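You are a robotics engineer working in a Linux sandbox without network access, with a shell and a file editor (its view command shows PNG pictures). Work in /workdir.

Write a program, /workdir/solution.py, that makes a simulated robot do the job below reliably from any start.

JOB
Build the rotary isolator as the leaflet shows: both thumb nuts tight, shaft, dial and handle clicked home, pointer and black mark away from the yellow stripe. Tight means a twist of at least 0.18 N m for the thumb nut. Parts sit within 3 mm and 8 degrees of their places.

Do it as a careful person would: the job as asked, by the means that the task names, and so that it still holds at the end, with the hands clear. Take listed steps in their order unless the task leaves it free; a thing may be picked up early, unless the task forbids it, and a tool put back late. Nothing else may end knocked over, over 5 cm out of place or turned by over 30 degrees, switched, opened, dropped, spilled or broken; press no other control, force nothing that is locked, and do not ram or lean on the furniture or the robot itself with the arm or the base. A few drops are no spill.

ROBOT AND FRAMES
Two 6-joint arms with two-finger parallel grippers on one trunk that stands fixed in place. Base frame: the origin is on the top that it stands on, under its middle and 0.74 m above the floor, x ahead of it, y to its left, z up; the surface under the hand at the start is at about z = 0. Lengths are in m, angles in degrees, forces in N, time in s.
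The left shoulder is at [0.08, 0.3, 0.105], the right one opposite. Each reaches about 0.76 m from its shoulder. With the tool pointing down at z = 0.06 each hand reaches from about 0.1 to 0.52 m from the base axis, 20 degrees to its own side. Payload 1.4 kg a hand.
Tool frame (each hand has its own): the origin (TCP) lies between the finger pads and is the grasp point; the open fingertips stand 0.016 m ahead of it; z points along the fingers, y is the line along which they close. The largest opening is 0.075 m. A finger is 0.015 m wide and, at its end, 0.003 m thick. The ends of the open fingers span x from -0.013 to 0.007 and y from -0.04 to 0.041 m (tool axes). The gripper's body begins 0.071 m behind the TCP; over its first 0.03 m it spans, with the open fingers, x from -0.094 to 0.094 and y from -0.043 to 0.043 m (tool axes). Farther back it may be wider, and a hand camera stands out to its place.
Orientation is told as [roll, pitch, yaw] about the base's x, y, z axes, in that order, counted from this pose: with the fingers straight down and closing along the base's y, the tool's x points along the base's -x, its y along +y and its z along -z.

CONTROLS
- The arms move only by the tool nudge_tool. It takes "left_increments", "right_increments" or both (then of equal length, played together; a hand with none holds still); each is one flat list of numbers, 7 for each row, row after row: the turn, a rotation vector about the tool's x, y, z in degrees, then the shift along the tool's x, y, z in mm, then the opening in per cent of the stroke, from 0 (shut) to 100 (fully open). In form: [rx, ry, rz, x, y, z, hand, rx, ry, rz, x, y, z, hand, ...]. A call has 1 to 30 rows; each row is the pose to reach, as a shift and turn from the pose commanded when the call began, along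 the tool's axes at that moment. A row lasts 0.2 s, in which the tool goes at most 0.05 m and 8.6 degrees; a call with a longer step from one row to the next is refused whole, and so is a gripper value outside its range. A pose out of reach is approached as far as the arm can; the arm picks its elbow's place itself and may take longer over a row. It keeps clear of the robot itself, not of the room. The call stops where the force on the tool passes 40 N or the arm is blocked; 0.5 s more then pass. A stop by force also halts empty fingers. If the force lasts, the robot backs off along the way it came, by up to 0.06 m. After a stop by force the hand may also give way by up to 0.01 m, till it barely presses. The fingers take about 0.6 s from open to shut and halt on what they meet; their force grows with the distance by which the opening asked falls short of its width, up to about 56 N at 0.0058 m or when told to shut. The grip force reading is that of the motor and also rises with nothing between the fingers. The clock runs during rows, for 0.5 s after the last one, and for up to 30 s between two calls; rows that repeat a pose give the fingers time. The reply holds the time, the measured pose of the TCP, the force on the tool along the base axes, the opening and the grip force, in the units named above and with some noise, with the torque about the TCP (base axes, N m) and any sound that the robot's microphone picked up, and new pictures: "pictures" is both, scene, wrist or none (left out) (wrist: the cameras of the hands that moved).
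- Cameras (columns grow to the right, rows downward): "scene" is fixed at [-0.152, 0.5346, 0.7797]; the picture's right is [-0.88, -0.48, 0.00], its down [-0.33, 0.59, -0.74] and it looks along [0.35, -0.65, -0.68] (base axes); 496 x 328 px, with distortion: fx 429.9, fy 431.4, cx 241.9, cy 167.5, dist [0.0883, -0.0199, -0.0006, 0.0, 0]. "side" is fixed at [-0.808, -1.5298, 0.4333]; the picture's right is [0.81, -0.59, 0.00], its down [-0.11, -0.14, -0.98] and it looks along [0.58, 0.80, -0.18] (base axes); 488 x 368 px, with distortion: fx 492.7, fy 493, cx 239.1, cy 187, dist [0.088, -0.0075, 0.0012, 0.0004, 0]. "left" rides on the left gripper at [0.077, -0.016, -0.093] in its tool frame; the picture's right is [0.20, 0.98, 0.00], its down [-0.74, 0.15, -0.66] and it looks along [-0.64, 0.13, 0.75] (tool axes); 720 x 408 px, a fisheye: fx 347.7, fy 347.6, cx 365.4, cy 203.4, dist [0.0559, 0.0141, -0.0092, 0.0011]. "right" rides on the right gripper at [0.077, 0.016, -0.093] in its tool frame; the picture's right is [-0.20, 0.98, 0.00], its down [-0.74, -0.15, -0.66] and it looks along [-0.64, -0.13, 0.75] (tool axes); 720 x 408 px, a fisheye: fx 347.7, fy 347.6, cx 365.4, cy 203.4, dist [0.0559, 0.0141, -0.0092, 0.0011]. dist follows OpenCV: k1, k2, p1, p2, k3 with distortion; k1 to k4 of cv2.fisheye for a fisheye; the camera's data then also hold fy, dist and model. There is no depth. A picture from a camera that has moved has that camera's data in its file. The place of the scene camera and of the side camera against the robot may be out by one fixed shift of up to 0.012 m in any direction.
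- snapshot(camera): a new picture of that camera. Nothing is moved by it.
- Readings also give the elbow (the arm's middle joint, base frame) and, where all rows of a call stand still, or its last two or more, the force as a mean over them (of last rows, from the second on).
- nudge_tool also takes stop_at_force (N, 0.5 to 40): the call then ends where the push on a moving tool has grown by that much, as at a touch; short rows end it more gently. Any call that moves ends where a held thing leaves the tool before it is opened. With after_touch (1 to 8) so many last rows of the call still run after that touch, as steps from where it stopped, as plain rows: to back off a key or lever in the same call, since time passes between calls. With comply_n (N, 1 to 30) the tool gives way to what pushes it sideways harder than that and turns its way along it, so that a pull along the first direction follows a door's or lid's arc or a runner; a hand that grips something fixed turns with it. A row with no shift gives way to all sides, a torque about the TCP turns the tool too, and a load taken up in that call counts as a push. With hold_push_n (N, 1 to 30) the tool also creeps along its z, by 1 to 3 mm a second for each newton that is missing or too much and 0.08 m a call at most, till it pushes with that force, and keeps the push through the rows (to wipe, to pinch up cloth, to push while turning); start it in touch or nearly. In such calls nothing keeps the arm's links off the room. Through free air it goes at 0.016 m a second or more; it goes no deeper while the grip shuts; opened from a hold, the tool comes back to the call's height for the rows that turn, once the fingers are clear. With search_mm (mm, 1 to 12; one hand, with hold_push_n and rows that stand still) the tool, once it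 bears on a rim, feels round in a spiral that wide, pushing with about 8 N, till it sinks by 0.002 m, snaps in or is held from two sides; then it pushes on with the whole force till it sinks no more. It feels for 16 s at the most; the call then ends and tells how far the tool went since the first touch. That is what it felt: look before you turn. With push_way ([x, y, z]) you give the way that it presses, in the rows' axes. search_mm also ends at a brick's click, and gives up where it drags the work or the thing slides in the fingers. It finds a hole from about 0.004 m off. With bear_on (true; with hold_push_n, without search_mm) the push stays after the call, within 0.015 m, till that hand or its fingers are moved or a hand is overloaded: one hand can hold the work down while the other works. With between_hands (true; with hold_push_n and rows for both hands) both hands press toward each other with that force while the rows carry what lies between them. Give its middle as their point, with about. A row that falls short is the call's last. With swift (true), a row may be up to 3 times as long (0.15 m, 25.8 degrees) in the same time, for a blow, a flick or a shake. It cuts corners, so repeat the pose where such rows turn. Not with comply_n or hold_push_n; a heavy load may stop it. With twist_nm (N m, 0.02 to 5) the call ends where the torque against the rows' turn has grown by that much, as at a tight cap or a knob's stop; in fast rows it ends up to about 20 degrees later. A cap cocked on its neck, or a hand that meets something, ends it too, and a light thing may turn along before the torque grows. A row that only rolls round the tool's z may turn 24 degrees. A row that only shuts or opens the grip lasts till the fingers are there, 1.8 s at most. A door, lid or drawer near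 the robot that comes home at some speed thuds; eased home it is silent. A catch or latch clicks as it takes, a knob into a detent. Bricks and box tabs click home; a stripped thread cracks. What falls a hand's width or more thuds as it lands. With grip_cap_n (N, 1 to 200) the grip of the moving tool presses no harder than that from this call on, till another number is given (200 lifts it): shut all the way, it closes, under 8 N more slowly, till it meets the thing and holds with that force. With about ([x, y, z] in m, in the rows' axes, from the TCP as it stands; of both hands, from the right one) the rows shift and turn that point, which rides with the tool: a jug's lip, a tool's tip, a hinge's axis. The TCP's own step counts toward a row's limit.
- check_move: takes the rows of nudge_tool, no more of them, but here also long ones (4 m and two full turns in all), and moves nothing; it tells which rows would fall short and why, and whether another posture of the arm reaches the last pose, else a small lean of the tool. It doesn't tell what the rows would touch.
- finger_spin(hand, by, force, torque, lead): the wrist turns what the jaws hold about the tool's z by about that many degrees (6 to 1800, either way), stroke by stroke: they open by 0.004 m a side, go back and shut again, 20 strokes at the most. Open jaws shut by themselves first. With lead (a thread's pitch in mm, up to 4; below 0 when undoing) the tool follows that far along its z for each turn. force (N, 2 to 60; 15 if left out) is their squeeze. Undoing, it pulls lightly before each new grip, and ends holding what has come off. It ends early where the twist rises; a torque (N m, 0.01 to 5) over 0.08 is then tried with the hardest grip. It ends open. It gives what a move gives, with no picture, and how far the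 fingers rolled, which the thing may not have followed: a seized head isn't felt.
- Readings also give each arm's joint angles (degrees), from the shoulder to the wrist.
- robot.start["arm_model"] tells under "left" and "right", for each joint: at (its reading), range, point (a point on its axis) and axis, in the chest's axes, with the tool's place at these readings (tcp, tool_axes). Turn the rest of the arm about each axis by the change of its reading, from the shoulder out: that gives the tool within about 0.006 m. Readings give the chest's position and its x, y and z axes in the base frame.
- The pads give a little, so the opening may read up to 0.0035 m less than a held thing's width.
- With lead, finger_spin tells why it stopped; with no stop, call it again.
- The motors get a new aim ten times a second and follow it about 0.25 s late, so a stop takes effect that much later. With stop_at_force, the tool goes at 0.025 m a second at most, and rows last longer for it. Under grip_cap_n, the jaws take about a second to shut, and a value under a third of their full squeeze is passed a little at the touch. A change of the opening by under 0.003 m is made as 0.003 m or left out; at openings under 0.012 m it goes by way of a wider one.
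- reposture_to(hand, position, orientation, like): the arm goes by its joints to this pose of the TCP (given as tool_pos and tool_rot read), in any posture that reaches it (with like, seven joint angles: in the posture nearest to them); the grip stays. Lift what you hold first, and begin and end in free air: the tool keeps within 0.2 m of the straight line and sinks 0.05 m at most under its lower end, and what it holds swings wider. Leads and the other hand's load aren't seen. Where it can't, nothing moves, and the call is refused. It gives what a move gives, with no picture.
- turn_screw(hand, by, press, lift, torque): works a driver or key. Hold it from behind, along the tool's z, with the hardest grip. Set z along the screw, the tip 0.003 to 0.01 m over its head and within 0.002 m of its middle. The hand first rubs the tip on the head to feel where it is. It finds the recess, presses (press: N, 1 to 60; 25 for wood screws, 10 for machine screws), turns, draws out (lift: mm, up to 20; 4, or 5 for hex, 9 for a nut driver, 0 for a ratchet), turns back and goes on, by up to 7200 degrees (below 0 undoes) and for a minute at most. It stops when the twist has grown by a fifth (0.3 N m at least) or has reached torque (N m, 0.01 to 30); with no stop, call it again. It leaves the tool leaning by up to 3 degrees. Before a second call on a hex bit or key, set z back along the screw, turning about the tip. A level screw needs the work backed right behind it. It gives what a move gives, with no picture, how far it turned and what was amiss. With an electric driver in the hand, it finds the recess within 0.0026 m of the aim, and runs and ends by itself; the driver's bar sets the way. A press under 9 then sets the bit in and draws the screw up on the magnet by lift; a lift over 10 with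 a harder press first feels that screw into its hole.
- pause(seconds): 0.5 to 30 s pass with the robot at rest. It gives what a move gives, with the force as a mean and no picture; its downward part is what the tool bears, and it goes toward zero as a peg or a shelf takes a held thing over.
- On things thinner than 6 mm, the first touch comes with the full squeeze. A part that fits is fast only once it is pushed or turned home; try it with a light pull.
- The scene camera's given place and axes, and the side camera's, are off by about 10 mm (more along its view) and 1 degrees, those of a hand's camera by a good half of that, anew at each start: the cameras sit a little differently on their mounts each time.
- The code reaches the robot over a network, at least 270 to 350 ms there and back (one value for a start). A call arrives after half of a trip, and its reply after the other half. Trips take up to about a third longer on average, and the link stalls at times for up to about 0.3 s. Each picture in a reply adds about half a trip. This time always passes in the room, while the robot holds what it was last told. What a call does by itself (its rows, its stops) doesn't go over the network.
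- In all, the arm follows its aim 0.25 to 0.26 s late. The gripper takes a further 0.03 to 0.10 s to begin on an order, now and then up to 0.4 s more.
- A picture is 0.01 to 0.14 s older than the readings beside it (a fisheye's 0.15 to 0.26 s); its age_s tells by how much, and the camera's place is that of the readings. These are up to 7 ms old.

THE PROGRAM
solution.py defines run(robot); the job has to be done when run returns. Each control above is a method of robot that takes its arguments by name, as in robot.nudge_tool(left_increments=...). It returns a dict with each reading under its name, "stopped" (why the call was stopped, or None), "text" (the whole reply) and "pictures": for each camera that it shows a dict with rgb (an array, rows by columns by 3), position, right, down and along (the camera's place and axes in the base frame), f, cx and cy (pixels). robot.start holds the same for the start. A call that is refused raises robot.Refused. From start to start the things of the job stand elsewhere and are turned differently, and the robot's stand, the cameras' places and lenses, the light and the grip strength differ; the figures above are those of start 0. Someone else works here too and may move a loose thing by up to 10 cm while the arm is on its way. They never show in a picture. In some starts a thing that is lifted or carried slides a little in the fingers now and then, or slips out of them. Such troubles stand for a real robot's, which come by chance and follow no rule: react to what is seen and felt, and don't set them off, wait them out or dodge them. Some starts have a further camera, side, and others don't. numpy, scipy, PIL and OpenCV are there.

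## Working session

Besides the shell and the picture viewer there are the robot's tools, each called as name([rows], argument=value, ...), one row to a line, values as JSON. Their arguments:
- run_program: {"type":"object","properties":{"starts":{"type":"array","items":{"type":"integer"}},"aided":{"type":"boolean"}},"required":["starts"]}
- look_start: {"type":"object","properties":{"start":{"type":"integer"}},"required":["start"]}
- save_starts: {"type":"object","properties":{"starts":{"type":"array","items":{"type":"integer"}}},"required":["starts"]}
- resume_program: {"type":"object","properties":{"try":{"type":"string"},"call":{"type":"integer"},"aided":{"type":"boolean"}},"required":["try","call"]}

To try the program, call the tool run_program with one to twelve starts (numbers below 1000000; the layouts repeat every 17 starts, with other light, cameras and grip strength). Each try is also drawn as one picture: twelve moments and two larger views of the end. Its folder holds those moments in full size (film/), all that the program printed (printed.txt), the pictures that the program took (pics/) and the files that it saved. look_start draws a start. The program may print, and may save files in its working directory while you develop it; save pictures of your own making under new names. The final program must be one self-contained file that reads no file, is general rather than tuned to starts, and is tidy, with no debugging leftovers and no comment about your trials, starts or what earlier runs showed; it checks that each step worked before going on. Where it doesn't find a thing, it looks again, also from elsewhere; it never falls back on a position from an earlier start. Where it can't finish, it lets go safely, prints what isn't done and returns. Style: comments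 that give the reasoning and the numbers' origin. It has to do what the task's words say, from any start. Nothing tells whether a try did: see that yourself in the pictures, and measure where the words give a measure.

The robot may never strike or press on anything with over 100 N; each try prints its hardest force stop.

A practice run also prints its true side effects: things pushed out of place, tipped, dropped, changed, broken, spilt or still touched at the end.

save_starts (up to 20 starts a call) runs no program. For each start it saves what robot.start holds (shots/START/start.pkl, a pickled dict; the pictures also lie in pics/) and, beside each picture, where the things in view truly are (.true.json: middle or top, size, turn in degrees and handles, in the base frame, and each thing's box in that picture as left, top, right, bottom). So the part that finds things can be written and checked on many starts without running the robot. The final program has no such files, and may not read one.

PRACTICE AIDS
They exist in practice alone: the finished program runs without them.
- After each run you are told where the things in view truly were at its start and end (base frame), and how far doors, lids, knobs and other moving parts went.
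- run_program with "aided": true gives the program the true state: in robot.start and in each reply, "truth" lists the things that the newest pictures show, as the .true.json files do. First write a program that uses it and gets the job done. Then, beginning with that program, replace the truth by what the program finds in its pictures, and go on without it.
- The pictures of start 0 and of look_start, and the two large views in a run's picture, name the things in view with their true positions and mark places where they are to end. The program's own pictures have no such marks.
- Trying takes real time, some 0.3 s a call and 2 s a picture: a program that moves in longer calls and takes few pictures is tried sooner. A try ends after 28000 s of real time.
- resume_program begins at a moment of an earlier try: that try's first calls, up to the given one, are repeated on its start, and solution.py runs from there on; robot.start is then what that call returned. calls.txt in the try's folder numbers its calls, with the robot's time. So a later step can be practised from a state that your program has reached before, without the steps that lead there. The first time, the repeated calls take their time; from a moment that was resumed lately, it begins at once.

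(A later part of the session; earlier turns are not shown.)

```bash
cd /workdir && cat dev/src/e_world.py
```

```text
# --------------------------------------------------------------------------- what is where

class Belief:
    """A Kalman filter over the arms' errors and the things' poses.  The values stay with their
    owners; a pose is corrected by a twist in its own frame."""

    def __init__(self):
        self.covariance, self.slots = np.zeros((0, 0)), {}

    def add(self, owner, name, spread):
        size = len(self.covariance)
        self.slots[owner, name] = np.arange(size, size + len(spread))
        self.covariance = np.pad(self.covariance, (0, len(spread)))
        self.loosen(owner, name, np.diag(spread ** 2))

    def loosen(self, owner, name, more, keep=1.0):
        """Keep this share of what ties a value down, and add to its uncertainty."""
        slots = self.slots[owner, name]
        self.covariance[slots] *= keep
        self.covariance[:, slots] *= keep
        self.covariance[np.ix_(slots, slots)] += more

    def turn(self, owner, name, by):
        """Tell a pose's uncertainty anew after its frame has been turned."""
        slots, change = self.slots[owner, name], adjoint(invert(by))
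        self.covariance[slots] = change @ self.covariance[slots]
        self.covariance[:, slots] = self.covariance[:, slots] @ change.T

    def rates(self, parts):
        """A measurement's dependence on all values, from its dependence on some."""
        out = np.zeros((6, len(self.covariance)))
        for key, block in parts.items():
            out[:, self.slots[key]] = block
        return out

    def spread_of(self, rates):
        return rates @ self.covariance @ rates.T

    def surprise(self, rates, offset, noise):
        return offset @ np.linalg.solve(self.spread_of(rates) + noise, offset)

    def correct(self, rates, offset, noise):
        gain = np.linalg.solve(self.spread_of(rates) + noise, rates @ self.covariance).T
        self.covariance -= gain @ rates @ self.covariance
        self.covariance = (self.covariance + self.covariance.T) / 2
        change = gain @ offset
        for (owner, name), slots in self.slots.items():
            value = getattr(owner, name)
            if value is not None:
                setattr(owner, name, value + change[slots] if value.ndim == 1 else value @ twist(change[slots]))


class Thing:
    """A part or an obstacle.  Its pose counts from its parent: the table (None), the arm that
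    holds it, or the base that it is built onto.  A thing not found has no pose."""

    def __init__(self, kind, shape, at=None):
        self.kind, self.shape, self.pose = kind, shape, at
        self.parent, self.seen, self.misses, self.tried, self.sought = None, 0, 0, [], False
        self.last = np.zeros(3)                 # where it was before it went missing

    @property
    def world(self):
        if self.parent is None:
            return self.pose
        return (self.parent.tool if isinstance(self.parent, Arm) else self.parent.world) @ self.pose

    @property
    def middle(self):
        return place(self.world, self.shape.middle[None])[0]


def upright_spread(at, mm, degrees):
    """Covariance of a pose whose spreads are told along the world's axes."""
    axes = np.kron(np.eye(2), at[:3, :3].T)
    return axes @ np.diag(spreads(mm, degrees) ** 2) @ axes.T


def match(sight, expected, covariance, start=None):
    """Fit a shape whose pose is only roughly known.  Its outline is first slid over the picture,
    at each size and turn that the covariance allows and that would move it by some pixels."""
    start = expected if start is None else start
    points, pixels, _ = sight.outline(start)
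    root = np.linalg.cholesky(covariance)
    moves = np.stack([sight.rates(start, points, pixels, way) @ root for way in np.eye(2)])
    drift = moves.mean(1, keepdims=True)
    _, warps, ways = np.linalg.svd((moves - drift).reshape(-1, 6) / len(pixels) ** 0.5, full_matrices=False)
    counts = np.minimum(warps[:3] // 1.2, (4, 2, 1))
    reach = 3 + 3 * norm(drift).max()
    tries = []
    for amounts in itertools.product(*(np.arange(-n, n + 1) * 2.4 / (n + 0.5) for n in counts)):
        view = start @ twist(root @ (np.array(amounts) @ ways[:3]))
        was, now = (place(v, sight.shape.points[sight.edges]).mean(0) for v in (start, view))
        tries.append(sight.slide(pose(at=was * norm(now) / norm(was) - now) @ view, reach))
    tries.sort(key=lambda t: -t[0])
    return max((Fit(sight, view, expected, 2 * covariance) for _, view in tries[:2]), key=lambda f: f.merit)


PARTS = ["base", "shaft", "brown deck", "black deck", "grey deck", "end plate", "dial", "handle",
         "cam", "cam", "cam", "bridge", "bridge", "bridge", "nut", "nut"]
# By how much a part may be turned about its upright axis and still be the same.
PERIOD = {"shaft": np.pi, "cam": np.pi, "bridge": np.pi, "end plate": np.pi, "nut": np.pi / 6}
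# Turns that leave a part's outline the same, so that only its marks tell them apart.
LIKE_TURNS = {"base": 2, "brown deck": 2, "black deck": 2, "grey deck": 2, "handle": 2, "dial": 4}
# What a search goes by: a part's main paint, the height of that paint and its narrow width.
PAINT = {"base": ("blue", 6, 90), "shaft": ("white", 5, 20), "brown deck": ("brown", 10, 56),
         "black deck": ("black", 10, 56), "grey deck": ("grey", 10, 56), "end plate": ("white", 6, 56),
         "dial": ("orange", 24, 56), "handle": ("red", 15, 38), "cam": ("white", 8, 19),
         "bridge": ("copper", 6, 10), "nut": ("black", 9, 26)}
GOOD_FIT = 0.55                                 # true fits have a merit of 0.6 to 0.95

CELL = 3.0                                      # the chart of the table
CHART = np.stack(np.meshgrid(np.arange(-200, 800, CELL), np.arange(-850, 700, CELL), [0.0]), -1)[:, :, 0]
# The leaflet is an A-frame 420 wide and 265 high that leans back by 193 from its front edge.
LEAFLET = Solids([[(x, y, z) for x in (-210, 210) for y, z in ((0, 0), (193, 0), (193, 265), (180, 265))]])
FINGER_OUTLINE_OPENING = 70.0


class World:
    """What the hand cameras have found out about the things, the table and the arms."""

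    def __init__(self, robot):
        self.arms = [Arm(robot, "right"), Arm(robot, "left")]
        self.things = [Thing(kind, SHAPES[kind]) for kind in PARTS]
        self.base, self.leaflet = self.things[0], None
        self.belief, self.glimpses, self.fences = Belief(), [], np.zeros((0, 3))
        self.table = np.zeros(CHART.shape[:2], bool)
        for arm in self.arms:
            # Readings are 2 to 6 degrees and some millimetres off, the camera 6 mm and half a degree.
            self.belief.add(arm, "errors", np.r_[[2.5 * DEG] * 6, 0.004, 0.004, 0.012, 0.012, spreads(8, 1.2)])
            self.belief.add(arm, "mount", spreads((4.5, 4.5, 7), 0.45))
            self.belief.add(arm, "rest", spreads(*self.REST))
            arm.finger_fits = 0
        for thing in self.things:
            self.belief.add(thing, "pose", spreads(1, 1))

    REST = (1.1, 0.32)                          # mm and degrees that the error model leaves over

    def put(self, thing, parent, at, mm, degrees):
        """Give a thing a new parent and pose, known this well along the parent's axes."""
        thing.parent, thing.pose, thing.misses = parent, at, 0
        self.belief.loosen(thing, "pose", upright_spread(at, mm, degrees), keep=0)

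    def found(self):
        return [t for t in self.things if t.pose is not None]

    def missing(self):
        return [t for t in self.things if t.pose is None]

    # ---- following known things

    def expect(self, arm, thing):
        """A thing's pose in the arm's camera, and how that depends on the filter's values."""
        in_hand = thing.pose if thing.parent is arm else invert(arm.tool) @ thing.world
        view = invert(arm.mount) @ in_hand
        parts = {(thing, "pose"): np.eye(6), (arm, "mount"): -adjoint(invert(view))}
        if thing.parent is not arm:
            parts[arm, "rest"] = -adjoint(invert(in_hand))
            parts[arm, "errors"] = parts[arm, "rest"] @ arm.sensitivity()
        if thing.parent is self.base:
            parts[self.base, "pose"] = adjoint(invert(thing.pose))
        return view, self.belief.rates(parts)

    def cover(self, arm, but=None, grow=0.4):
        """A test of which points of the camera's frame the fingers or other things hide."""
        camera = arm.tool @ arm.mount
        others = [(t.shape, invert(t.world) @ camera) for t in self.found() if t is not but]
        if self.leaflet is not None:
            others.append((LEAFLET, invert(self.leaflet) @ camera))

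        def hidden(points):
            out = fingers_hide(arm.mount[:3, 3], place(arm.mount, points), arm.opening, 1.0)
            rays = points / norm(points)[:, None]
            for shape, into in others:
                middle = (shape.middle - into[:3, 3]) @ into[:3, :3]
                near = np.flatnonzero(~out & (middle @ middle - (rays @ middle) ** 2 < (shape.radius + 2) ** 2))
                if len(near):
                    # Ending the sight lines short keeps things that only touch from hiding each other.
                    ends = points[near] - 4 * grow * rays[near]
                    out[near] = shape.hides(into[:3, 3], place(into, ends), grow)
            return out
        return hidden

    def take_in(self, arm, data):
        """Use a new picture: let the arm's leftover error fade with the way moved, learn the
        camera's mount from the fingers, and correct every known thing in view."""
        picture = Picture(data)
        kept = np.exp(-norm(arm.q - arm.q_looked) / 0.8) * 0.99
        arm.rest, arm.q_looked = twist(untwist(arm.rest) * kept), arm.q
        self.belief.loosen(arm, "rest", np.diag(spreads(*self.REST) ** 2) * (1 - kept ** 2), kept)
        if arm.finger_fits < 2 and arm.opening > FINGER_OUTLINE_OPENING:
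            self.find_mount(arm, picture)
        self.fits = {}
        for thing in sorted(self.found(), key=lambda t: (t.parent is not arm, -t.shape.radius)):
            if thing.parent is arm or not isinstance(thing.parent, Arm):
                self.follow(arm, picture, thing)
        return picture

    def find_mount(self, arm, picture):
        view = invert(arm.mount)
        rates = self.belief.rates({(arm, "mount"): -adjoint(arm.mount)})
        sight = Sight(picture, FingerOutline(arm.opening), view, lambda p: np.zeros(len(p), bool))
        fit = match(sight, view, self.belief.spread_of(rates))
        self.log("fingers", arm.side, fit)
        if fit.edge_merit > 0.5:
            self.belief.correct(rates, fit.offset, fit.noise)
            arm.finger_fits += 1

    def follow(self, arm, picture, thing):
        view, rates = self.expect(arm, thing)
        middle = place(view, thing.shape.middle[None])[0]
        if norm(middle) > 520 or middle[2] < 0:
            return
        sight = Sight(picture, thing.shape, view, self.cover(arm, thing))
        if len(sight.edges) < 25 or sight.share < (0.2 if thing.parent or thing is self.base else 0.55):
            return
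        doubt = self.belief.spread_of(rates) + np.diag(spreads(0.2, 0.3) ** 2)
        fit = match(sight, view, doubt)
        turn = self.better_turn(thing, fit)
        if turn:
            thing.pose = thing.pose @ shift(yaw=turn)
            self.belief.turn(thing, "pose", shift(yaw=turn))
            view, rates = self.expect(arm, thing)
            fit = Fit(sight, fit.view @ shift(yaw=turn), view, 2 * self.belief.spread_of(rates))
        surprise = self.belief.surprise(rates, fit.offset, fit.noise) if fit.merit else np.inf
        self.log(thing.kind, arm.side, fit, surprise, sight.share)
        # Parts in the fingers or on the base lie in shadow, where their edges are fainter.
        if fit.merit > GOOD_FIT + (0 if thing.parent else 0.06) and fit.edge_merit > 0.45 and surprise < 45:
            self.belief.correct(rates, fit.offset, fit.noise)
            self.fits[thing], thing.misses = fit, 0
            thing.seen += 1
        elif sight.share > 0.6 and np.trace(doubt[:3, :3]) < 12 ** 2:
            thing.misses += 1

    @staticmethod
    def better_turn(thing, fit):
        """The turn of a loose part, if any, at which its marks fit clearly better."""
        count = LIKE_TURNS.get(thing.kind, 1)
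        if thing.parent is not None or count == 1 or fit.edge_merit < 0.45:
            return 0
        merits = []
        for k in range(count):
            view = fit.view @ shift(yaw=k * 2 * np.pi / count)
            sight = Sight(fit.sight.picture, thing.shape, view, fit.sight.hidden)
            edges, _, marks = sight.merits(view, np.zeros((1, 2), int))
            merits.append(edges[0] + marks[0] if sight.shows_marks else np.nan)
        if np.isnan(merits[0]) or np.nanmax(merits) < merits[0] + 0.2:
            return 0
        return np.nanargmax(merits) * 2 * np.pi / count

    def refind(self, arm, picture, thing, mm, degrees):
        """Try a thing that a picture did not confirm once more, as if it had shifted this far."""
        if thing not in self.fits:
            before = self.belief.covariance.copy()
            self.belief.loosen(thing, "pose", np.diag(spreads(mm, degrees) ** 2))
            self.follow(arm, picture, thing)
            if thing not in self.fits:
                self.belief.covariance = before
        return thing in self.fits

    # ---- finding things

    def charted(self, arm, camera, z=0.0):
        """Pixels of the chart's cells at this height, and which of them the camera has in view."""
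        points = place(invert(camera), CHART + [0, 0, z])
        pixels, reach = arm.lens.project(points), norm(points)
        return pixels, arm.lens.shows(pixels) & (reach < 650) & (camera[2, 3] > 0.42 * reach)

    def finger_mask(self, arm):
        mask = np.zeros(arm.lens.size[::-1], np.uint8)
        for corners, side in itertools.product(FINGER.corner_sets, (1, -1)):
            points = place(invert(arm.mount), (corners + [0, arm.opening / 2, 0]) * [1, side, 1])
            cv2.fillConvexPoly(mask, cv2.convexHull(arm.lens.project(points).astype(np.int32)), 1)
        return cv2.dilate(mask, np.ones((13, 13)))

    def leads(self, arm, picture, kind):
        """Places on the table where a patch of the kind's paint lies, ringed by bare table."""
        paint, height, width = PAINT[kind]
        pixels, shown = self.charted(arm, arm.tool @ arm.mount, height)
        shown &= sample(self.finger_mask(arm), pixels, cv2.INTER_NEAREST) == 0
        likeness = picture.likeness(paint)
        if kind == "base":
            likeness = np.maximum(likeness, 0.6 * picture.likeness("black"))
        patch = cv2.GaussianBlur(sample(likeness.astype(np.float32), pixels) * shown, (0, 0), 0.33 * width / CELL)
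        bare = np.where(shown, sample(picture.table.astype(np.float32), pixels), np.float32(0.5))
        size = np.ptp(SHAPES[kind].corners[:, :2], axis=0).max() / CELL
        ring = cv2.GaussianBlur(bare, (0, 0), size)
        merit = patch * np.minimum(ring / 0.55, 1) ** 2
        shown &= norm(CHART - (arm.tool @ arm.mount)[:3, 3]) < 520
        rows, columns = np.nonzero((merit == cv2.dilate(merit, np.ones((int(size), int(size))))) & (merit > 0.2) & shown)
        spots = CHART[rows, columns][np.argsort(-merit[rows, columns])]
        return spots[self.vacant(spots)][:6]

    def vacant(self, spots):
        """Which spots on the table nothing known stands on."""
        known = [(t.shape, t.world) for t in self.found() if not isinstance(t.parent, Arm)] + [(LEAFLET, self.leaflet)]
        return np.all([np.ones(len(spots))] + [shape.distance(place(invert(at), spots + 3 * UP)) > 6
                                               for shape, at in known if at is not None], axis=0)

    @staticmethod
    def credit(fit):
        """How likely a fit is a part, above 1 for a true one.  Bare table has to show round its
        outline, as it doesn't round a piece of another part or a drawing on the leaflet."""
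        if fit.edge_merit < 0.5 or fit.body_merit < 0.42:
            return 0.0
        picture, back = fit.sight.picture, invert(fit.view)
        _, pixels, normals = fit.sight.outline(fit.view)
        beside = np.vstack([pixels + 3.5 * normals, pixels - 3.5 * normals])
        beside = beside[~fit.sight.shape.hides(back[:3, 3], place(back, 2000 * picture.lens.rays(beside)))]
        bare = sample(picture.table.astype(np.float32), beside[None]).mean() if len(beside) else 0.0
        return fit.merit + 0.5 * min(bare, 0.85) - 0.25 * max(0.9 - fit.sight.share, 0)

    def try_at(self, arm, picture, thing, spot):
        """Best fit of a thing standing about at the spot, at any turn; returns fit and pose."""
        into, hidden = invert(arm.tool @ arm.mount), self.cover(arm, thing)
        period, step = PERIOD.get(thing.kind, 2 * np.pi), 12 * DEG if thing.shape.radius > 35 else 15 * DEG
        reach = (6 + 0.3 * thing.shape.radius) * arm.lens.focal[0] / norm(place(into, spot[None])[0])
        tries = []
        for yaw in np.arange(0, period - 1e-6, step):
            at = shift(*spot[:2], yaw=yaw)
            sight = Sight(picture, thing.shape, into @ at, hidden, most=200)
            if sight.share > 0.6 and len(sight.edges) > 20:
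                tries.append((*sight.slide(into @ at, reach), at))
        results = []
        for merit, view, at in sorted(tries, key=lambda t: -t[0])[:3]:
            if merit > 0.3:
                foot = (invert(into) @ view)[:3, 3]
                at[:2, 3] = (foot - (foot - invert(into)[:3, 3]) * foot[2] / (foot[2] - invert(into)[2, 3]))[:2]
                self.put(thing, None, at, (4, 4, 0.15), (0.1, 0.1, 7))
                view, rates = self.expect(arm, thing)
                sight = Sight(picture, thing.shape, view, hidden)
                if len(sight.edges) > 20:
                    # The lead came from this very picture, so only size and tilt are in doubt.
                    sure = self.belief.spread_of(rates)
                    across = np.c_[np.cross(view[:3, :3].T @ view[:3, 3] / norm(view[:3, 3]), np.eye(3)), np.zeros((3, 3))]
                    sure -= sure @ across.T @ np.linalg.solve(across @ sure @ across.T + 16 * np.eye(3), across @ sure)
                    results.append((match(sight, view, sure), at))
        thing.pose = None
        return max(results, key=lambda r: r[0].merit, default=(None, None))

    def search(self, arm, picture):
        """Look in a picture for the things that are missing.  Where several kinds would fit one
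        spot, the likeliest takes it."""
        finds = []
        for kind, thing in {t.kind: t for t in self.missing()}.items():
            for spot in self.leads(arm, picture, kind):
                fit, at = self.try_at(arm, picture, thing, spot)
                if fit is not None:
                    finds.append((self.credit(fit), kind, fit, at))
                    self.log("new " + kind, arm.side, fit, finds[-1][0], spot=spot)
        for credit, kind, fit, at in sorted(finds, key=lambda find: -find[0]):
            thing = next((t for t in self.missing() if t.kind == kind), None)
            if credit > 1 and thing is not None and self.vacant(at[None, :3, 3])[0]:
                self.put(thing, None, at, (60, 60, 0.15), (0.1, 0.1, 30))
                view, rates = self.expect(arm, thing)
                self.belief.correct(rates, untwist(invert(view) @ fit.expected @ twist(fit.offset)), fit.noise)
                self.fits[thing], thing.seen, thing.sought = fit, 1, False

    def glimpse(self, arm, picture, anew=True):
        """Chart a picture's bare table; while the calibration is young, all earlier ones anew."""
        clear = self.finger_mask(arm) == 0
        self.glimpses.append((arm, arm.q, (clear * (1 + picture.table)).astype(np.uint8)))
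        if anew:
            self.table, self.viewed = np.zeros((2,) + CHART.shape[:2], bool)
        for arm, q, mask in self.glimpses[0 if anew else -1:]:
            pixels, shown = self.charted(arm, arm.tool_at(q) @ invert(arm.rest) @ arm.mount)
            state = sample(mask, pixels, cv2.INTER_NEAREST) * shown
            self.viewed |= state > 0
            self.table |= cv2.morphologyEx((state == 2).astype(np.uint8), cv2.MORPH_OPEN, np.ones((9, 9))) > 0
        # The table is convex and the arms stand on it.  Beyond its edges walls and cupboards may
        # rise, so the edges are fences, except those behind the robot.
        hull = ConvexHull(np.vstack([CHART[self.table], [a.shoulder for a in self.arms]])[:, :2])
        self.fences = hull.equations[hull.equations[:, 0] > -0.35]
        self.on_table = (CHART[::2, ::2, :2] @ hull.equations[:, :2].T + hull.equations[:, 2]).max(2) < -15

    def find_leaflet(self):
        """The leaflet is a 420 mm front edge with bare table before it and none behind."""
        covered = (self.viewed & ~self.table)[::2, ::2] & self.on_table
        chart = covered.astype(np.float32) - self.table[::2, ::2]
        x, y = np.meshgrid(*[np.arange(-45, 46) * 2 * CELL] * 2)
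        best = (0.0,)
        for yaw in np.arange(-180, 180, 2) * DEG:
            u, v = x * np.cos(yaw) + y * np.sin(yaw), y * np.cos(yaw) - x * np.sin(yaw)
            behind = (np.abs(u) < 210) & (v > 0) & (v < 70)
            before = (np.abs(u) < 250) & (v < 0) & (v > -40)
            beside = (np.abs(u) > 210) & (np.abs(u) < 260) & (v > 0) & (v < 25)
            template = (behind / behind.sum() - (before | beside) / (before | beside).sum()).astype(np.float32)
            merit = cv2.filter2D(chart, -1, template, borderType=cv2.BORDER_CONSTANT)
            row, column = np.unravel_index(merit.argmax(), merit.shape)
            best = max(best, (merit[row, column], *CHART[2 * row, 2 * column, :2], yaw))
        self.log("leaflet", None, None, best)
        if best[0] > 1.1:                       # 2 is a perfect match, and 1 one side of it
            self.leaflet = shift(best[1], best[2], yaw=best[3])

    def log(self, *a, **k):
        pass
```

```bash
cd /workdir && cat dev/src/f_moves.py
```

```text
# --------------------------------------------------------------------------- moving about

FAR = 30.0                                      # gaps beyond this are not worked out
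LINK_RADIUS = 48.0
SPOTS = CHART[::12, ::12].reshape(-1, 3)
# The robot's own fixtures: the camera pole at the origin, and each arm's plate and column.
FIXTURES = Solids([np.vstack([raised(oval(105, sides=8), 0, 60), raised(oval(70, x=-60, sides=8), 450)])]
                  + [raised(outline + [60, y], foot, top) for y in (-300, 300) for outline, foot, top in
                     ((rect(72, 200), 0, 5), (oval(80, sides=8), 0, 70), (oval(104, sides=8), 70, 135))])


class Trouble(Exception):
    """A step did not work; the state of things has been noted, so it can be tried anew."""


class Mover(World):
    """Plans and makes moves that keep clear of everything known."""

    def __init__(self, robot):
        super().__init__(robot)
        self.robot, self.surveyed = robot, False
        self.random = np.random.default_rng(0)
        # Postures with the hand up and its camera looking down, to choose views and detours from.
        low, high = np.array([[-125, -50, 40, -20, 30, -115], [125, 60, 150, 85, 150, 115]]) * DEG
        for arm in self.arms:
            q = self.random.uniform(low, high, (100000, 6))
            tool = in_lots(arm.tool_at, q, 5000)
            camera = tool @ arm.mount
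            arm.park = arm.home
            arm.postures = q[(camera[:, 2, 2] < -0.72) & (camera[:, 2, 3] < 370) & (tool[:, 2, 3] > 110)]
        for arm in self.arms:
            self.glimpse(arm, self.take_in(arm, robot.start["pictures"][arm.side]))

    def other(self, arm):
        return self.arms[arm is self.arms[0]]

    @staticmethod
    def links(arm, q):
        """Points along upper arm, forearm and wrist."""
        pivots = place(arm.foot, arm.chain(arm.true_joints(q))[1])
        share = np.array([0.25, 0.5, 0.75, 1.0])[:, None]
        return np.concatenate([pivots[..., i, None, :] * (1 - share) + pivots[..., i + 1, None, :] * share
                               for i in range(1, 5)], -2)

    @staticmethod
    def hand_gap(in_hand, shape, opening):
        """Gap between the gripper and a shape at each of these poses in the tool's frame."""
        gap = np.full(len(in_hand), FAR)
        near = hand_distance(place(in_hand, shape.middle[None])[:, 0], opening) < shape.radius + FAR
        if near.any():
            tips = hand_points(opening)
            tips = tips[tips[:, 2] > -12]
            gap[near] = np.minimum(hand_distance(place(in_hand[near], shape.hull_points), opening).min(1),
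                                   shape.distance(place(invert(in_hand[near]), tips)).min(1))
        return np.minimum(gap, FAR)

    @staticmethod
    def part_gap(poses, shape, other):
        """Gap between a shape at each of these poses in another's frame, and that other."""
        gap = np.full(len(poses), FAR)
        near = other.distance(place(poses, shape.middle[None])[:, 0]) < shape.radius + FAR
        if near.any():
            gap[near] = np.minimum(other.distance(place(poses[near], shape.hull_points)).min(1),
                                   shape.distance(place(invert(poses[near]), other.hull_points)).min(1))
        return np.minimum(gap, FAR)

    @staticmethod
    def own_gap(arm, q, opening):
        """Gap of a hand to the robot's fixtures and to its own shoulder.  The robot's check of
        moves keeps the camera 55 mm from the upper arm's axis, and the palm 80 mm from the front
        of the shoulder; it goes by the readings."""
        gripper = hand_points(opening)
        gripper, true = gripper[gripper[:, 0] < 10][::3], arm.tool_at(q)
        tool, pivots, _ = arm.chain(q)
        points = place(tool, np.vstack([arm.mount[:3, 3], gripper])) - pivots[:, 1:2]
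        bone = pivots[:, 2:3] - pivots[:, 1:2]
        off = norm(points - bone * np.clip((points * bone).sum(-1, keepdims=True) / norm(bone[0]) ** 2, 0, 1))
        front = arm.shoulder + (pivots[:, 1] - pivots[:, 0]) * [2.2, 2.2, 0] + 112 * UP
        return np.min([off[:, 0] - 52, off[:, 1:].min(1) - 35,
                       norm(place(tool, np.array([[-37.0, 0, -66]]))[:, 0] - front) - 76,
                       FIXTURES.distance(place(true, gripper)).min(1) - 3,
                       FIXTURES.distance((true @ arm.mount)[:, :3, 3]) - 18], axis=0)

    def room_gap(self, arm, q, opening, load=None, parked=False):
        """Gap of the arm to the robot, and to the leaflet and the fences less 10 mm for what the
        chart may be off.  The other arm counts as it stands, or as parked."""
        tools, gaps = arm.tool_at(q), [self.own_gap(arm, q, opening)]
        hand, links = place(tools, hand_points(opening)[::3]), self.links(arm, q)
        if load is not None:
            part = place(tools @ load[1], load[0].hull_points[::6])
            gaps.append(FIXTURES.distance(part + 2 * UP).min(1))
            hand = np.concatenate([hand, part], 1)
        other = self.other(arm)
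        stands = other.park if parked else other.q
        theirs = cKDTree(np.vstack([self.links(other, stands), place(other.tool_at(stands), hand_points(STROKE)[::3])]))
        gaps += [theirs.query(hand[:, ::4])[0].min(1) - LINK_RADIUS - 10, theirs.query(links)[0].min(1) - 2 * LINK_RADIUS - 10]
        for points, radius in ((hand, 10), (links, LINK_RADIUS + 10)):
            gaps.append(-(points[..., :2] @ self.fences[:, :2].T + self.fences[:, 2]).max((1, 2)) - radius)
            if self.leaflet is not None:
                gaps.append(LEAFLET.distance(place(invert(self.leaflet), points)).min(1) - radius)
        if not self.surveyed:
            # Until the table is known, stay over the height of any part and near the shoulder.
            gaps += [hand[..., 2].min(1) - 115, 370 - norm(hand[..., :2] - arm.shoulder[:2]).max(1)]
        return np.min(gaps, axis=0)

    def things_gap(self, tools, opening, ignore=(), load=None):
        """Gap of the gripper, and of its load (shape, pose in hand), to the things."""
        gap = np.full(len(tools), FAR)
        for thing in self.found():
            if thing not in ignore and not isinstance(thing.parent, Arm):
                at = thing.world
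                gap = np.minimum(gap, self.hand_gap(invert(tools) @ at, thing.shape, opening))
                if load is not None:
                    gap = np.minimum(gap, self.part_gap(invert(at) @ tools @ load[1], load[0], thing.shape))
        return gap

    def gap(self, arm, q):
        """Gap of the arm as it is, with what it holds, to everything."""
        if len(q) > LOT:
            return in_lots(lambda some: self.gap(arm, some), q)
        load = arm.held and (arm.held.shape, arm.held.pose)
        tools, lowest = arm.tool_at(q), hand_points(arm.opening)
        if load:
            lowest = np.vstack([lowest, place(load[1], load[0].corners)])
        return np.min([self.room_gap(arm, q, arm.opening, load), self.things_gap(tools, arm.opening, (), load),
                       place(tools, lowest)[..., 2].min(1)], axis=0)

    def route(self, arm, goal, start=None, margin=14.0):
        """Corners of a free way to a posture, or None.  It goes straight in the joints if it
        can, else back along the fingers, across and in, else round by some raised posture."""
        start = arm.q if start is None else start
        ends = np.array([start, goal])
        end_gaps, end_places = self.gap(arm, ends), arm.tool_at(ends)[:, :3, 3]
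        known = {}

        def free(a, b):
            key = a.tobytes() + b.tobytes()
            if key not in known:
                q = arm.between(a, b, pace=0.4)
                # Near either end the way may be as narrow as it is there.
                away = norm(arm.tool_at(q)[:, None, :3, 3] - end_places)
                needed = end_gaps - 1.5 + 0.1 * np.maximum(away - 30, 0) + np.clip(-end_gaps, 0, 0.4 * away)
                needed = np.minimum(needed.min(1), margin)
                known[key] = all((self.gap(arm, q[k::3]) >= needed[k::3]).all() for k in range(min(3, len(q))))
            return known[key]

        def raised_by(q, height):
            goal = shift(z=max(height - 55, 0)) @ arm.tool_at(q) @ shift(z=-min(height, 55))
            return arm.solve(goal, q, turn_weight=20.0)[0] if height else q

        heights = (0, 25, 55, 90, 130)
        outs, ins = ([raised_by(q, h) for h in heights] for q in ends)
        pairs = sorted(itertools.product(range(len(heights)), repeat=2), key=sum)
        ways = [[outs[i], ins[j]] for i, j in pairs]
        detours = arm.postures[np.argsort(norm(arm.postures - start) + norm(arm.postures - goal))[:300]]
        detours = detours[self.gap(arm, detours) > margin][::3][:25]
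        ways += [[outs[i], via, ins[j]] for i, j in ((1, 1), (3, 1), (1, 3), (3, 3), (0, 0)) for via in detours]
        refusals = 0
        for way in ways:
            corners = [start] + way + [goal]
            corners = [start] + [b for a, b in zip(corners, corners[1:]) if a is not b and norm(a - b) > 0]
            if refusals < 12 and all(free(a, b) for a, b in zip(corners, corners[1:])):
                if self.allowed(arm, corners):
                    return corners
                refusals += 1
        return None

    def accepts(self, arm, goal):
        """Whether the robot would let the tool go to this pose, coming from well outside."""
        q = arm.solve(goal)[0]
        outside = [np.r_[p[0], arm.home[1:5], p[5]] for p in (arm.q, q)]
        outside[1][0] = np.clip(q[0], -50 * DEG, 50 * DEG)
        return not self.near_robot(arm, q[None]) or self.allowed(arm, [arm.q, *outside, q], "another posture")

    @staticmethod
    def near_robot(arm, q):
        hand = place(arm.tool_at(q), BODY_POINTS)
        return min(norm(hand[..., :2] - spot).min() for spot in (arm.shoulder[:2], np.zeros(2))) < 125

    def allowed(self, arm, corners, or_else="every row"):
        """Whether the robot's own check passes the way; it is asked only near the robot."""
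        q = np.vstack([arm.between(a, b) for a, b in zip(corners, corners[1:])] or corners)
        if not self.near_robot(arm, q):
            return True
        rows = arm.rows(arm.chain(q[::-(len(q) // 30 + 1)][::-1])[0])
        try:
            reply = self.robot.check_move(**{f"{arm.side}_increments": rows.round(3).ravel().tolist()})
        except self.robot.Refused:
            return True
        self.log("check", None, None, reply["text"][:200])
        return "every row is in reach" in reply["text"] or or_else in reply["text"]

    def follow_route(self, arm, corners, look=False, **options):
        """Go along the corners, resting a row at each so that the lagging arm does not cut it."""
        legs = [arm.between(a, b) for a, b in zip(corners, corners[1:])] or [corners[0][None]]
        path = np.vstack([np.vstack([leg, leg[-1:]]) for leg in legs])
        return self.step(arm, path, look=look, **options)

    def step(self, arm, path, look=False, still=0, **options):
        """Run a path, with a picture at its end if asked; that has to wait for the arm to rest."""
        if not arm.play(path, max(still, 2 * look), look, **options):
            raise Trouble(f"the {arm.side} arm was stopped: {arm.reply['stopped']}")
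        if look:
            return self.take_in(arm, arm.reply["pictures"][arm.side])

    def look(self, arm):
        return self.step(arm, arm.q[None], look=True)

    def rest(self, arm):
        """Park an arm out of the other's way."""
        if norm(arm.q - arm.park) > 3 * DEG:
            corners = self.route(arm, arm.park)
            if corners:
                self.follow_route(arm, corners)

    def choose_park(self, arm):
        """A raised posture on the arm's own side, well clear of everything."""
        choice = np.vstack([arm.home, arm.postures])
        hand = place(arm.tool_at(choice), BODY_POINTS)
        aside = (hand[..., 1] * np.sign(arm.shoulder[1])).min(1) > 210
        choice = choice[aside & (norm(hand[..., :2] - arm.shoulder[:2]).min(1) > 130)]
        arm.park = choice[np.argmax(np.minimum(self.gap(arm, choice), 28) - norm(choice - arm.home))]

    def view(self, arm, spots, worth, farthest=460.0):
        """Take a picture from the posture that shows most of what the spots are worth.
        Returns it and which spots it shows."""
        mask = cv2.dilate(self.finger_mask(arm), np.ones((41, 41)))

        def sharpness(q):
            cameras = arm.tool_at(q) @ arm.mount
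            points = place(invert(cameras), spots)
            pixels, reach = arm.lens.project(points), norm(points)
            shown = arm.lens.shows(pixels, 45) & (reach < farthest) & (cameras[:, 2:3, 3] > 0.62 * reach)
            return (shown & (sample(mask, pixels, cv2.INTER_NEAREST) == 0)) * (1.3 - 0.6 * reach / farthest)

        merit = in_lots(lambda q: sharpness(q) @ worth, arm.postures) * (1 - 0.05 * norm(arm.postures - arm.q))
        order = np.argsort(-merit)
        for group in np.array_split(order, 10):
            group = group[(merit[group] > 0) & (self.gap(arm, arm.postures[group]) > 18)]
            for i in group[:3]:
                corners = self.route(arm, arm.postures[i])
                if corners:
                    return self.follow_route(arm, corners, look=True), sharpness(arm.postures[i:i + 1])[0] > 0
        return None, None

    def survey(self, wanted, worth, arms, pictures):
        """Look over the table until `wanted()` holds, each time at what is worth most of the
        SPOTS; their worth falls as they are seen."""
        nearer = np.argmin([norm(SPOTS - arm.shoulder) for arm in self.arms], axis=0)
        own = {arm: nearer == i for i, arm in enumerate(self.arms)}
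        arm = arms[0]
        for _ in range(pictures):
            if wanted():
                break
            beyond = (SPOTS[:, :2] @ self.fences[:, :2].T + self.fences[:, 2]).max(1) > 100
            arm = max(arms, key=lambda a: (worth * ~beyond)[own[a]].sum() * (2 if a is arm else 1))
            if self.surveyed:
                self.rest(self.other(arm))
            keep = worth > 0.01 * worth.max()
            picture, shown = self.view(arm, SPOTS[keep], (worth * np.where(beyond, 0.3, 1))[keep])
            if picture is None:
                worth[own[arm]] *= 0.3
                continue
            worth[np.flatnonzero(keep)[shown]] *= 0.12
            self.drop_doubtful()
            self.search(arm, picture)
            self.glimpse(arm, picture, anew=not self.surveyed)
        return wanted()

    def within_reach(self):
        """Worth of the SPOTS for a search of the whole table."""
        reach = np.min([norm(SPOTS - arm.shoulder) for arm in self.arms], axis=0)
        return np.clip((620 - reach) / 150, 0, 1) * np.clip((SPOTS[:, 0] + 80) / 160, 0, 1)

    def leave_leaflet(self, arm):
        """A hand may start under the leaflet's sloping board.  It then first draws out along the
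        board without turning, as any other move could catch it."""
        if self.leaflet is None:
            return
        way = self.leaflet[:3, 0] * np.sign((invert(self.leaflet) @ arm.tool)[0, 3])
        tools = pose(at=np.outer(np.arange(0, 160, 10), way)) @ arm.tool
        gaps = LEAFLET.distance(place(invert(self.leaflet) @ tools, hand_points(arm.opening))).min(1)
        self.log("leave", None, None, gaps)
        for tool in tools[np.argmax(gaps > 45):0:-1] if gaps[0] < 30 else []:
            path = arm.line(tool, 10.0)
            if path is not None:
                self.step(arm, path, still=1)
                break

    def explore(self):
        """Find the leaflet and the parts.  One arm goes first: the other stays where it is until
        the leaflet, which may stand right beside it, is on the chart."""
        worth = self.within_reach()
        for pictures in (6, 2, 2):
            self.survey(lambda: False, worth, self.arms[:1], pictures)
            self.find_leaflet()
            if self.leaflet is not None:
                break
        self.leave_leaflet(self.arms[1])
        self.survey(lambda: False, worth, self.arms[::-1], 3)
        self.survey(lambda: not self.missing() and all(t.seen > 1 for t in self.things if t.shape.radius > 40),
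                    worth, self.arms[::-1], 10)
        self.find_leaflet()
        self.surveyed = True
        for arm in self.arms:
            self.choose_park(arm)

    def look_for(self, wanted, around):
        """Search round a place, then everywhere."""
        near = np.exp(-0.5 * (norm(SPOTS - around * [1, 1, 0]) / 80) ** 2)
        return self.survey(wanted, near, self.arms, 4) or self.survey(wanted, self.within_reach(), self.arms, 12)

    def drop_doubtful(self, misses=2):
        """A loose thing that pictures fail to show where it should be is missing again."""
        for thing in self.found():
            if thing.parent is None and thing.misses >= min(misses, thing.seen):
                thing.last, thing.pose = thing.pose[:3, 3], None
```

```bash
cd /workdir && cat dev/src/g_hands.py
```

```text
# --------------------------------------------------------------------------- picking and placing

PAD_POINTS = np.array([(x, 0, z) for x in np.linspace(-7, 6.5, 10) for z in np.linspace(-8, TIP_Z + 0.5, 25)])
SPARE = 16.0                                    # how much wider than a part the fingers come down
LET_GO = 4.5                                    # and how much wider they leave it


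class Grip:
    """A way to hold a part: `held` is the tool's pose in the part's frame.  The camera's side of
    the hand faces `heading`, and the hand leans to that side by `lean`.  The pads cover the part
    from height `low` to `high`, with the middle of what they cover at `x`.  The hand comes to
    the pose `tool`; if that is `askew` or `aside`, the closing fingers turn and push the part."""

    def __init__(self, x, heading, lean, width, low, high, cost, askew=0, aside=0):
        turned = pose((np.pi, 0, 0)) @ pose((0, -lean * DEG, 0))
        pad = place(turned, PAD_POINTS)
        lift = low - pad[:, 2].min()
        middle = pad[pad[:, 2] + lift < high, 0].mean()
        self.held = shift(x, yaw=heading * DEG) @ shift(-middle, 0, lift) @ turned
        self.tool = shift(x, yaw=(heading + askew) * DEG) @ shift(-middle, aside, lift) @ turned
        self.width, self.low, self.rough = width, low, bool(askew or aside)
        self.opening = STROKE if self.rough else min(width + SPARE, STROKE)
        self.cost = cost + abs(lean) / 25 + abs(askew) / 20 + abs(aside) / 4
        self.key = (x, heading, lean, askew, aside)


def grips(headings, width, low, high, x=0.0, cost=0.0, leans=(0, 10, 20, 30, 45, -10, -20, -30), askew=(0,), aside=(0,)):
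    return [Grip(x, heading, lean, width, low, high, cost, *more)
            for heading, lean, *more in itertools.product(headings, leans, askew, aside)]


# A deck is taken by an end block, since its floor is thin, and best with its length toward the
# camera.  The fingertips stay 3.5 mm or more over whatever the part rests on.  The steep leans
# are for parts that lie very near a shoulder or very far from it.
DECK_GRIPS = [g for s in (1, -1) for g in grips([90 + 90 * s], 56, 5, 16, 37 * s)
              + grips([90 - 90 * s], 56, 5, 16, 37 * s, cost=3)]
GRIPS = {
    "shaft": grips((0, 90, 180, 270), 7.6, 32, 94, leans=(0, 10, 20, 30, -10, -20)),
    "brown deck": DECK_GRIPS, "black deck": DECK_GRIPS, "grey deck": DECK_GRIPS,
    "end plate": grips((0, 180), 56, 3.5, 13) + [g for x in (-15, 15) for g in grips((0, 180), 56, 3.5, 13, x, 1.5)],
    "cam": grips((90, 270), 19, 3.5, 11) + grips((0, 180), 26, 3.5, 11, cost=0.5),
    "bridge": grips((90, 270), 36, 3.6, 8.9) + grips((90, 270), 36, 3.6, 8.9, leans=(25, 35, 40))
    + grips((0, 180), 8.9, 3.5, 8.9),
    "nut": grips(range(0, 360, 30), 25.2, 3.8, 13, leans=(0, 15, 30, 45, -15, -30)),
    "dial": grips((0, 90, 180, 270), 56, 13, 24),
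    "handle": grips((90, 270), 12, 15, 29) + grips((45, 90, 135, 225, 270, 315), 38, 3.5, 12, cost=2)
    + grips((0, 180), 38, 3.5, 12, cost=1),
}


def rough_grips(kind):
    """Further grips that do for bringing a part out of a corner."""
    def ways(headings, width, low, high, xs=(0,), askew=(0,), aside=(0,)):
        return [g for x in xs for g in grips(headings, width, low, high, x, 2, (-35, -25, 0, 25, 42), askew, aside)]

    if kind == "shaft":
        found = ways((0, 90, 180, 270), 7.6, 32, 94, askew=(-30, -15, 15, 30))
    elif kind == "cam":
        found = [g for h in range(0, 360, 20) for g in ways([h], norm(np.array([26 * np.cos(h * DEG), 19 * np.sin(h * DEG)])),
                                                            3.5, 11, aside=(-14, 0, 14))]
    elif kind == "bridge":
        found = ways((0, 180), 8.9, 3.5, 8.9, (-11, 0, 11), range(-60, 61, 20), (-12, 0, 12)) + ways((90, 270), 36, 3.6, 8.9)
    elif kind == "nut":
        found = ways(range(0, 360, 30), 25.2, 3.8, 13, aside=(-14, 0, 14))
    elif kind == "handle":
        found = ways(range(0, 360, 20), 38, 3.5, 12, aside=(-11, 0, 11))
    elif kind == "dial":
        found = ways((0, 90, 180, 270), 56, 13, 24, (-15, 0, 15), (-15, 0, 15))
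    else:
        found = ways((0, 180), 56, *((3.5, 5) if kind == "end plate" else (5, 16)), (-39, 39), (-15, 0, 15))
    return [g for g in found if hand_distance(place(invert(g.tool), SHAPES[kind].hull_points), g.opening).min() > 2.5]


class Handler(Mover):
    """Takes parts from the table and sets them down."""

    def descents(self, arm, tools, rise, opening, needed, ignore=(), load=None, upright=False):
        """Cost of coming from `rise` away onto each of the tool poses, along the fingers or else
        `upright`, with at least the `needed` gap to the things; infinite where that can't be done."""
        cost = np.zeros(len(tools))
        rise, opening = np.broadcast_arrays(rise, opening, cost)[:2]
        if len(tools) > LOT:
            return in_lots(lambda i: self.descents(arm, tools[i], rise[i], opening[i], needed, ignore, load, upright),
                           np.arange(len(tools)))
        q, back = arm.solve(tools)[0], rise[:, None] * (UP if upright else -tools[:, :3, 2])
        for share in (0, 1, 0.15, 0.4, 0.7):
            for width in np.unique(opening[np.isfinite(cost)]):
                i = np.flatnonzero(np.isfinite(cost) & (opening == width))
                at = pose(at=share * back[i]) @ tools[i]
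                there, reached = arm.solve(at, q[i])
                # Leave the joints some play, for a closer look will shift the pose a little.
                play = np.minimum(there - arm.low, arm.high - there).min(1) / DEG
                cost[i[~reached | (play < 1)]] = np.inf
                keep = np.isfinite(cost[i])
                if keep.any():
                    i, at, there, play = i[keep], at[keep], there[keep], play[keep]
                    room = self.room_gap(arm, there, width, load, parked=True)
                    near = self.things_gap(at, width, ignore, load) - needed
                    floor = place(at, BODY_POINTS)[..., 2].min(1) - 8
                    worst = np.minimum(np.minimum(room, near), floor)
                    cost[i] += np.where(worst < 0, np.inf, 0.6 / (1 + np.abs(worst) / 2) + 0.6 / play
                                        + 1 / (1 + (room / 6) ** 2))
        return cost

    @staticmethod
    def rise_for(thing, grip):
        return thing.shape.top - grip.low + 22

    def grip_costs(self, arm, thing, places, choice, loaded=False):
        """Cost of each grip (columns) on the thing if it stood at each of the places (rows)."""
        tools = (places[:, None] @ np.array([g.held if loaded else g.tool for g in choice])).reshape(-1, 4, 4)
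        rise, opening, own = np.tile([(self.rise_for(thing, g), g.opening, g.cost) for g in choice], (len(places), 1)).T
        return (self.descents(arm, tools, rise, opening, 3.0, [thing]) + own).reshape(len(places), -1)

    def best_grips(self, arm, thing, choice, added=0.0, count=1):
        """The cheapest grips on a thing where it lies that the robot's own check passes, each
        with its cost.  Grips that have failed on this thing cost more."""
        costs = self.grip_costs(arm, thing, thing.world[None], choice)[0] + added
        costs += [2.5 * thing.tried.count((arm.side, g.key)) for g in choice]
        ranked = [(costs[i], choice[i]) for i in np.argsort(costs)[:60] if costs[i] < np.inf]
        return list(itertools.islice(((cost, g) for cost, g in ranked if all(
            self.accepts(arm, thing.world @ g.tool @ shift(z=-back)) for back in (0, self.rise_for(thing, g)))), count))

    def travel(self, arm, goal, **options):
        """Go by a free route to a pose of the tool, and take a picture there."""
        self.rest(self.other(arm))
        q, reached = arm.solve(goal)
        corners = self.route(arm, q) if reached else None
        if corners is None:
            raise Trouble(f"the {arm.side} arm finds no free way")
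        return self.follow_route(arm, corners, look=True, **options)

    def slide(self, arm, goal, step=8.0, **options):
        """Go straight to a pose of the tool, by `step` a row."""
        path = arm.line(goal, step)
        if path is None:
            raise Trouble(f"the {arm.side} arm is at the end of its reach")
        return self.step(arm, path, **options)

    def settle(self, arm, goal, points, within, tries=4):
        """Work off what friction leaves of a move, till these points of the tool's frame are
        sideways within so many millimetres of where they are at the goal."""
        for attempt in range(tries + 1):
            off = norm((place(arm.tool, points) - place(goal, points)) * [1, 1, 0.4]).max()
            self.log("settle", None, None, off, untwist(invert(goal) @ arm.tool) * [1, 1, 1, 57, 57, 57])
            if off < within or attempt == tries:
                return off
            self.step(arm, arm.between(arm.q, arm.eased(arm.solve(goal, arm.q)[0]), pace=0.2), still=1)

    def lose(self, thing):
        """Note that a thing is not where it was thought to be."""
        for arm in self.arms:
            if arm.held is thing:
                arm.held, thing.pose = None, thing.world
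        thing.last, thing.parent, thing.pose = thing.pose[:3, 3], None, None

    def confirm(self, arm, picture, thing):
        """Make sure of a loose thing in a picture from just above it."""
        if not self.refind(arm, picture, thing, (6, 6, 0), (0, 0, 10)):
            self.lose(thing)
            raise Trouble(f"the {thing.kind} is no longer where it was seen")

    def pick(self, arm, thing, grip):
        """Take a part from the table, coming and going along the fingers."""
        rise, planned = self.rise_for(thing, grip), thing.world
        tips = np.array([[0, s * grip.width / 2, TIP_Z] for s in (1, -1)])

        def goal(back=0.0):
            return thing.world @ grip.tool @ shift(z=-back)

        thing.tried.append((arm.side, grip.key))
        self.confirm(arm, self.travel(arm, goal(rise), opening=grip.opening), thing)
        change = untwist(invert(planned) @ thing.world)
        if norm(change[:3]) > 8 or norm(change[3:]) > 8 * DEG:
            raise Trouble(f"the {thing.kind} lies otherwise than it was thought to")
        # Half way down the picture is sharper, and the fingers still stand over the part.
        self.slide(arm, goal(rise - 16), still=1)
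        self.settle(arm, goal(rise - 16), tips, 1.5, tries=1)
        self.confirm(arm, self.look(arm), thing)
        self.slide(arm, goal(1.0), step=6.0, still=1)
        self.settle(arm, goal(), tips, 0.7, tries=3)
        self.step(arm, arm.q[None], still=5, opening=0.0)
        self.log("shut", None, None, arm.opening, arm.reply[f"{arm.side}_grip_force"])
        if not grip.width - 4.5 < arm.opening < grip.width + 2.5:
            self.step(arm, arm.q[None], still=4, opening=grip.opening)
            self.slide(arm, goal(rise))
            raise Trouble(f"the fingers did not close on the {thing.kind} as they should")
        # The closing fingers centre the part and turn it square to them.
        off = untwist(invert(arm.tool) @ thing.world @ grip.tool)
        self.put(thing, arm, twist(off * [1, 0, 1, 0, 1, 0]) @ invert(grip.held), (0.7, 0.4, 0.7), (0.7, 1.0, 1.5))
        if grip.rough:
            self.belief.loosen(thing, "pose", np.diag(spreads((3, 3, 0), (0, 0, 12)) ** 2))
        arm.held, arm.width, thing.tried = thing, arm.opening, []
        self.check_load(arm, self.slide(arm, arm.tool @ shift(z=-max(rise - 10, 26)), look=True))

    def check_load(self, arm, picture):
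        """Make sure that a part is still in the fingers, where it may slide and swivel."""
        thing = arm.held
        if arm.opening < arm.width - 3:
            self.lose(thing)
            raise Trouble(f"the {thing.kind} slipped out of the fingers")
        if thing not in self.fits:
            self.belief.loosen(thing, "pose", upright_spread(thing.pose, (3, 0.4, 3), (1.5, 8, 3)))
            self.follow(arm, picture, thing)
        self.log("held", None, None, untwist(thing.pose) * [1, 1, 1, 57.3, 57.3, 57.3])
        if thing not in self.fits:
            raise Trouble(f"the {thing.kind} can't be made out in the fingers")

    def let_go(self, arm, away, parent, at, mm, degrees):
        """Open a little, note where the part stays, and go straight away; returns a picture."""
        thing, arm.held = arm.held, None
        self.put(thing, parent, at, mm, degrees)
        self.step(arm, arm.q[None], still=3, opening=arm.width + 1.5 + LET_GO)
        return self.slide(arm, pose(at=away) @ arm.tool, look=True)

    def sink(self, arm, goal, step):
        """Lower a part straight to a pose of the tool, or till it bears on something.  Friction
        may leave the arm short with no force on it; it is then aimed lower."""
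        path = arm.line(goal, step)
        if path is None:
            raise Trouble(f"the {arm.side} arm is at the end of its reach")
        for lower in (1.5, 3, 4.5, None):
            ran = arm.play(path, still=1, pressing=True, stop_at_force=14)
            self.log("sink", None, None, arm.tool[:3, 3] - goal[:3, 3], arm.force, str(arm.reply["stopped"])[:20])
            if not (ran and lower) or arm.force[2] > 5 or arm.tool[2, 3] < goal[2, 3] + 1:
                return
            path = arm.solve(shift(z=-lower) @ goal, arm.q)[0][None]

    def set_down(self, arm, at):
        thing = arm.held

        def goal(back):
            return at @ invert(thing.pose) @ shift(z=-back)

        self.check_load(arm, self.travel(arm, goal(24)))
        self.slide(arm, goal(5), step=5.0, still=1)
        self.settle(arm, goal(5), place(thing.pose, thing.shape.corners), 1.5, tries=2)
        self.sink(arm, goal(-1), 1.5)
        stands, away = shift(*thing.world[:2, 3], yaw=yaw_of(thing.world)), -(thing.shape.top + 20) * arm.tool[:3, 2]
        self.confirm(arm, self.let_go(arm, away, None, stands, (2, 2, 0.15), (0.1, 0.1, 3)), thing)

    def free_places(self, thing, count=500):
        """Poses on the bare table with room for the fingers round the thing."""
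        cells = CHART[self.table]
        reach = np.min([norm(cells - a.shoulder) for a in self.arms], axis=0)
        cells = cells[(reach < 480) & (reach > 170) & (norm(cells) > 160)]
        places = pose(np.outer(self.random.uniform(-np.pi, np.pi, count), UP), self.random.choice(cells, count))
        corners = place(places, thing.shape.ring)
        room = np.minimum(FIXTURES.distance(corners + UP).min(1),
                          -(corners[..., :2] @ self.fences[:, :2].T + self.fences[:, 2]).max((1, 2)))
        if self.leaflet is not None:
            room = np.minimum(room, LEAFLET.distance(place(invert(self.leaflet), corners + UP)).min(1))
        for other in self.found():
            if other is not thing:
                room = np.minimum(room, self.part_gap(invert(other.world) @ places, thing.shape, other.shape))
        return places[room > 22]

    def move_over(self, thing, taker, wanted):
        """Bring a part to a place where the taker gets it by one of the `wanted` grips (with
        their costs), or failing that nearer to the base."""
        places = self.free_places(thing)
        after = 50 + norm(places[:, :3, 3] - self.base.world[:3, 3]) / 10
        after = np.minimum(after, (self.grip_costs(taker, thing, places, list(wanted)) + list(wanted.values())).min(1))
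        after += norm(places[:, :3, 3] - thing.world[:3, 3]) / 400
        places, after = places[np.argsort(after)], np.sort(after)
        if thing.parent is None:
            options = []
            for choice in (GRIPS[thing.kind], rough_grips(thing.kind)):
                if min((o[0] for o in options), default=np.inf) > 6:
                    options += [(cost, arm, g) for arm in self.arms for cost, g in self.best_grips(arm, thing, choice, count=5)]
        else:
            grip = Grip(0, 0, 0, thing.parent.width + 1.5, 0, 99, 0)
            grip.held = invert(thing.pose)
            options = [(0.0, thing.parent, grip)]
        best = (np.inf,)
        for cost, arm, grip in sorted(options, key=lambda o: o[0]):
            if len(places) and cost + after[0] < best[0]:
                total = cost + after + self.grip_costs(arm, thing, places, [grip], loaded=True)[:, 0]
                if total.min() < best[0]:
                    best = total.min(), arm, grip, places[total.argmin()]
        if best[0] == np.inf:
            raise Trouble(f"no hand can get at the {thing.kind}")
        _, arm, grip, at = best
        self.log("move", None, None, thing.kind, arm.side, grip.key, best[0], at[:2, 3], yaw_of(at) / DEG)
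        if arm.held is not thing:
            self.pick(arm, thing, grip)
        self.set_down(arm, at)
```

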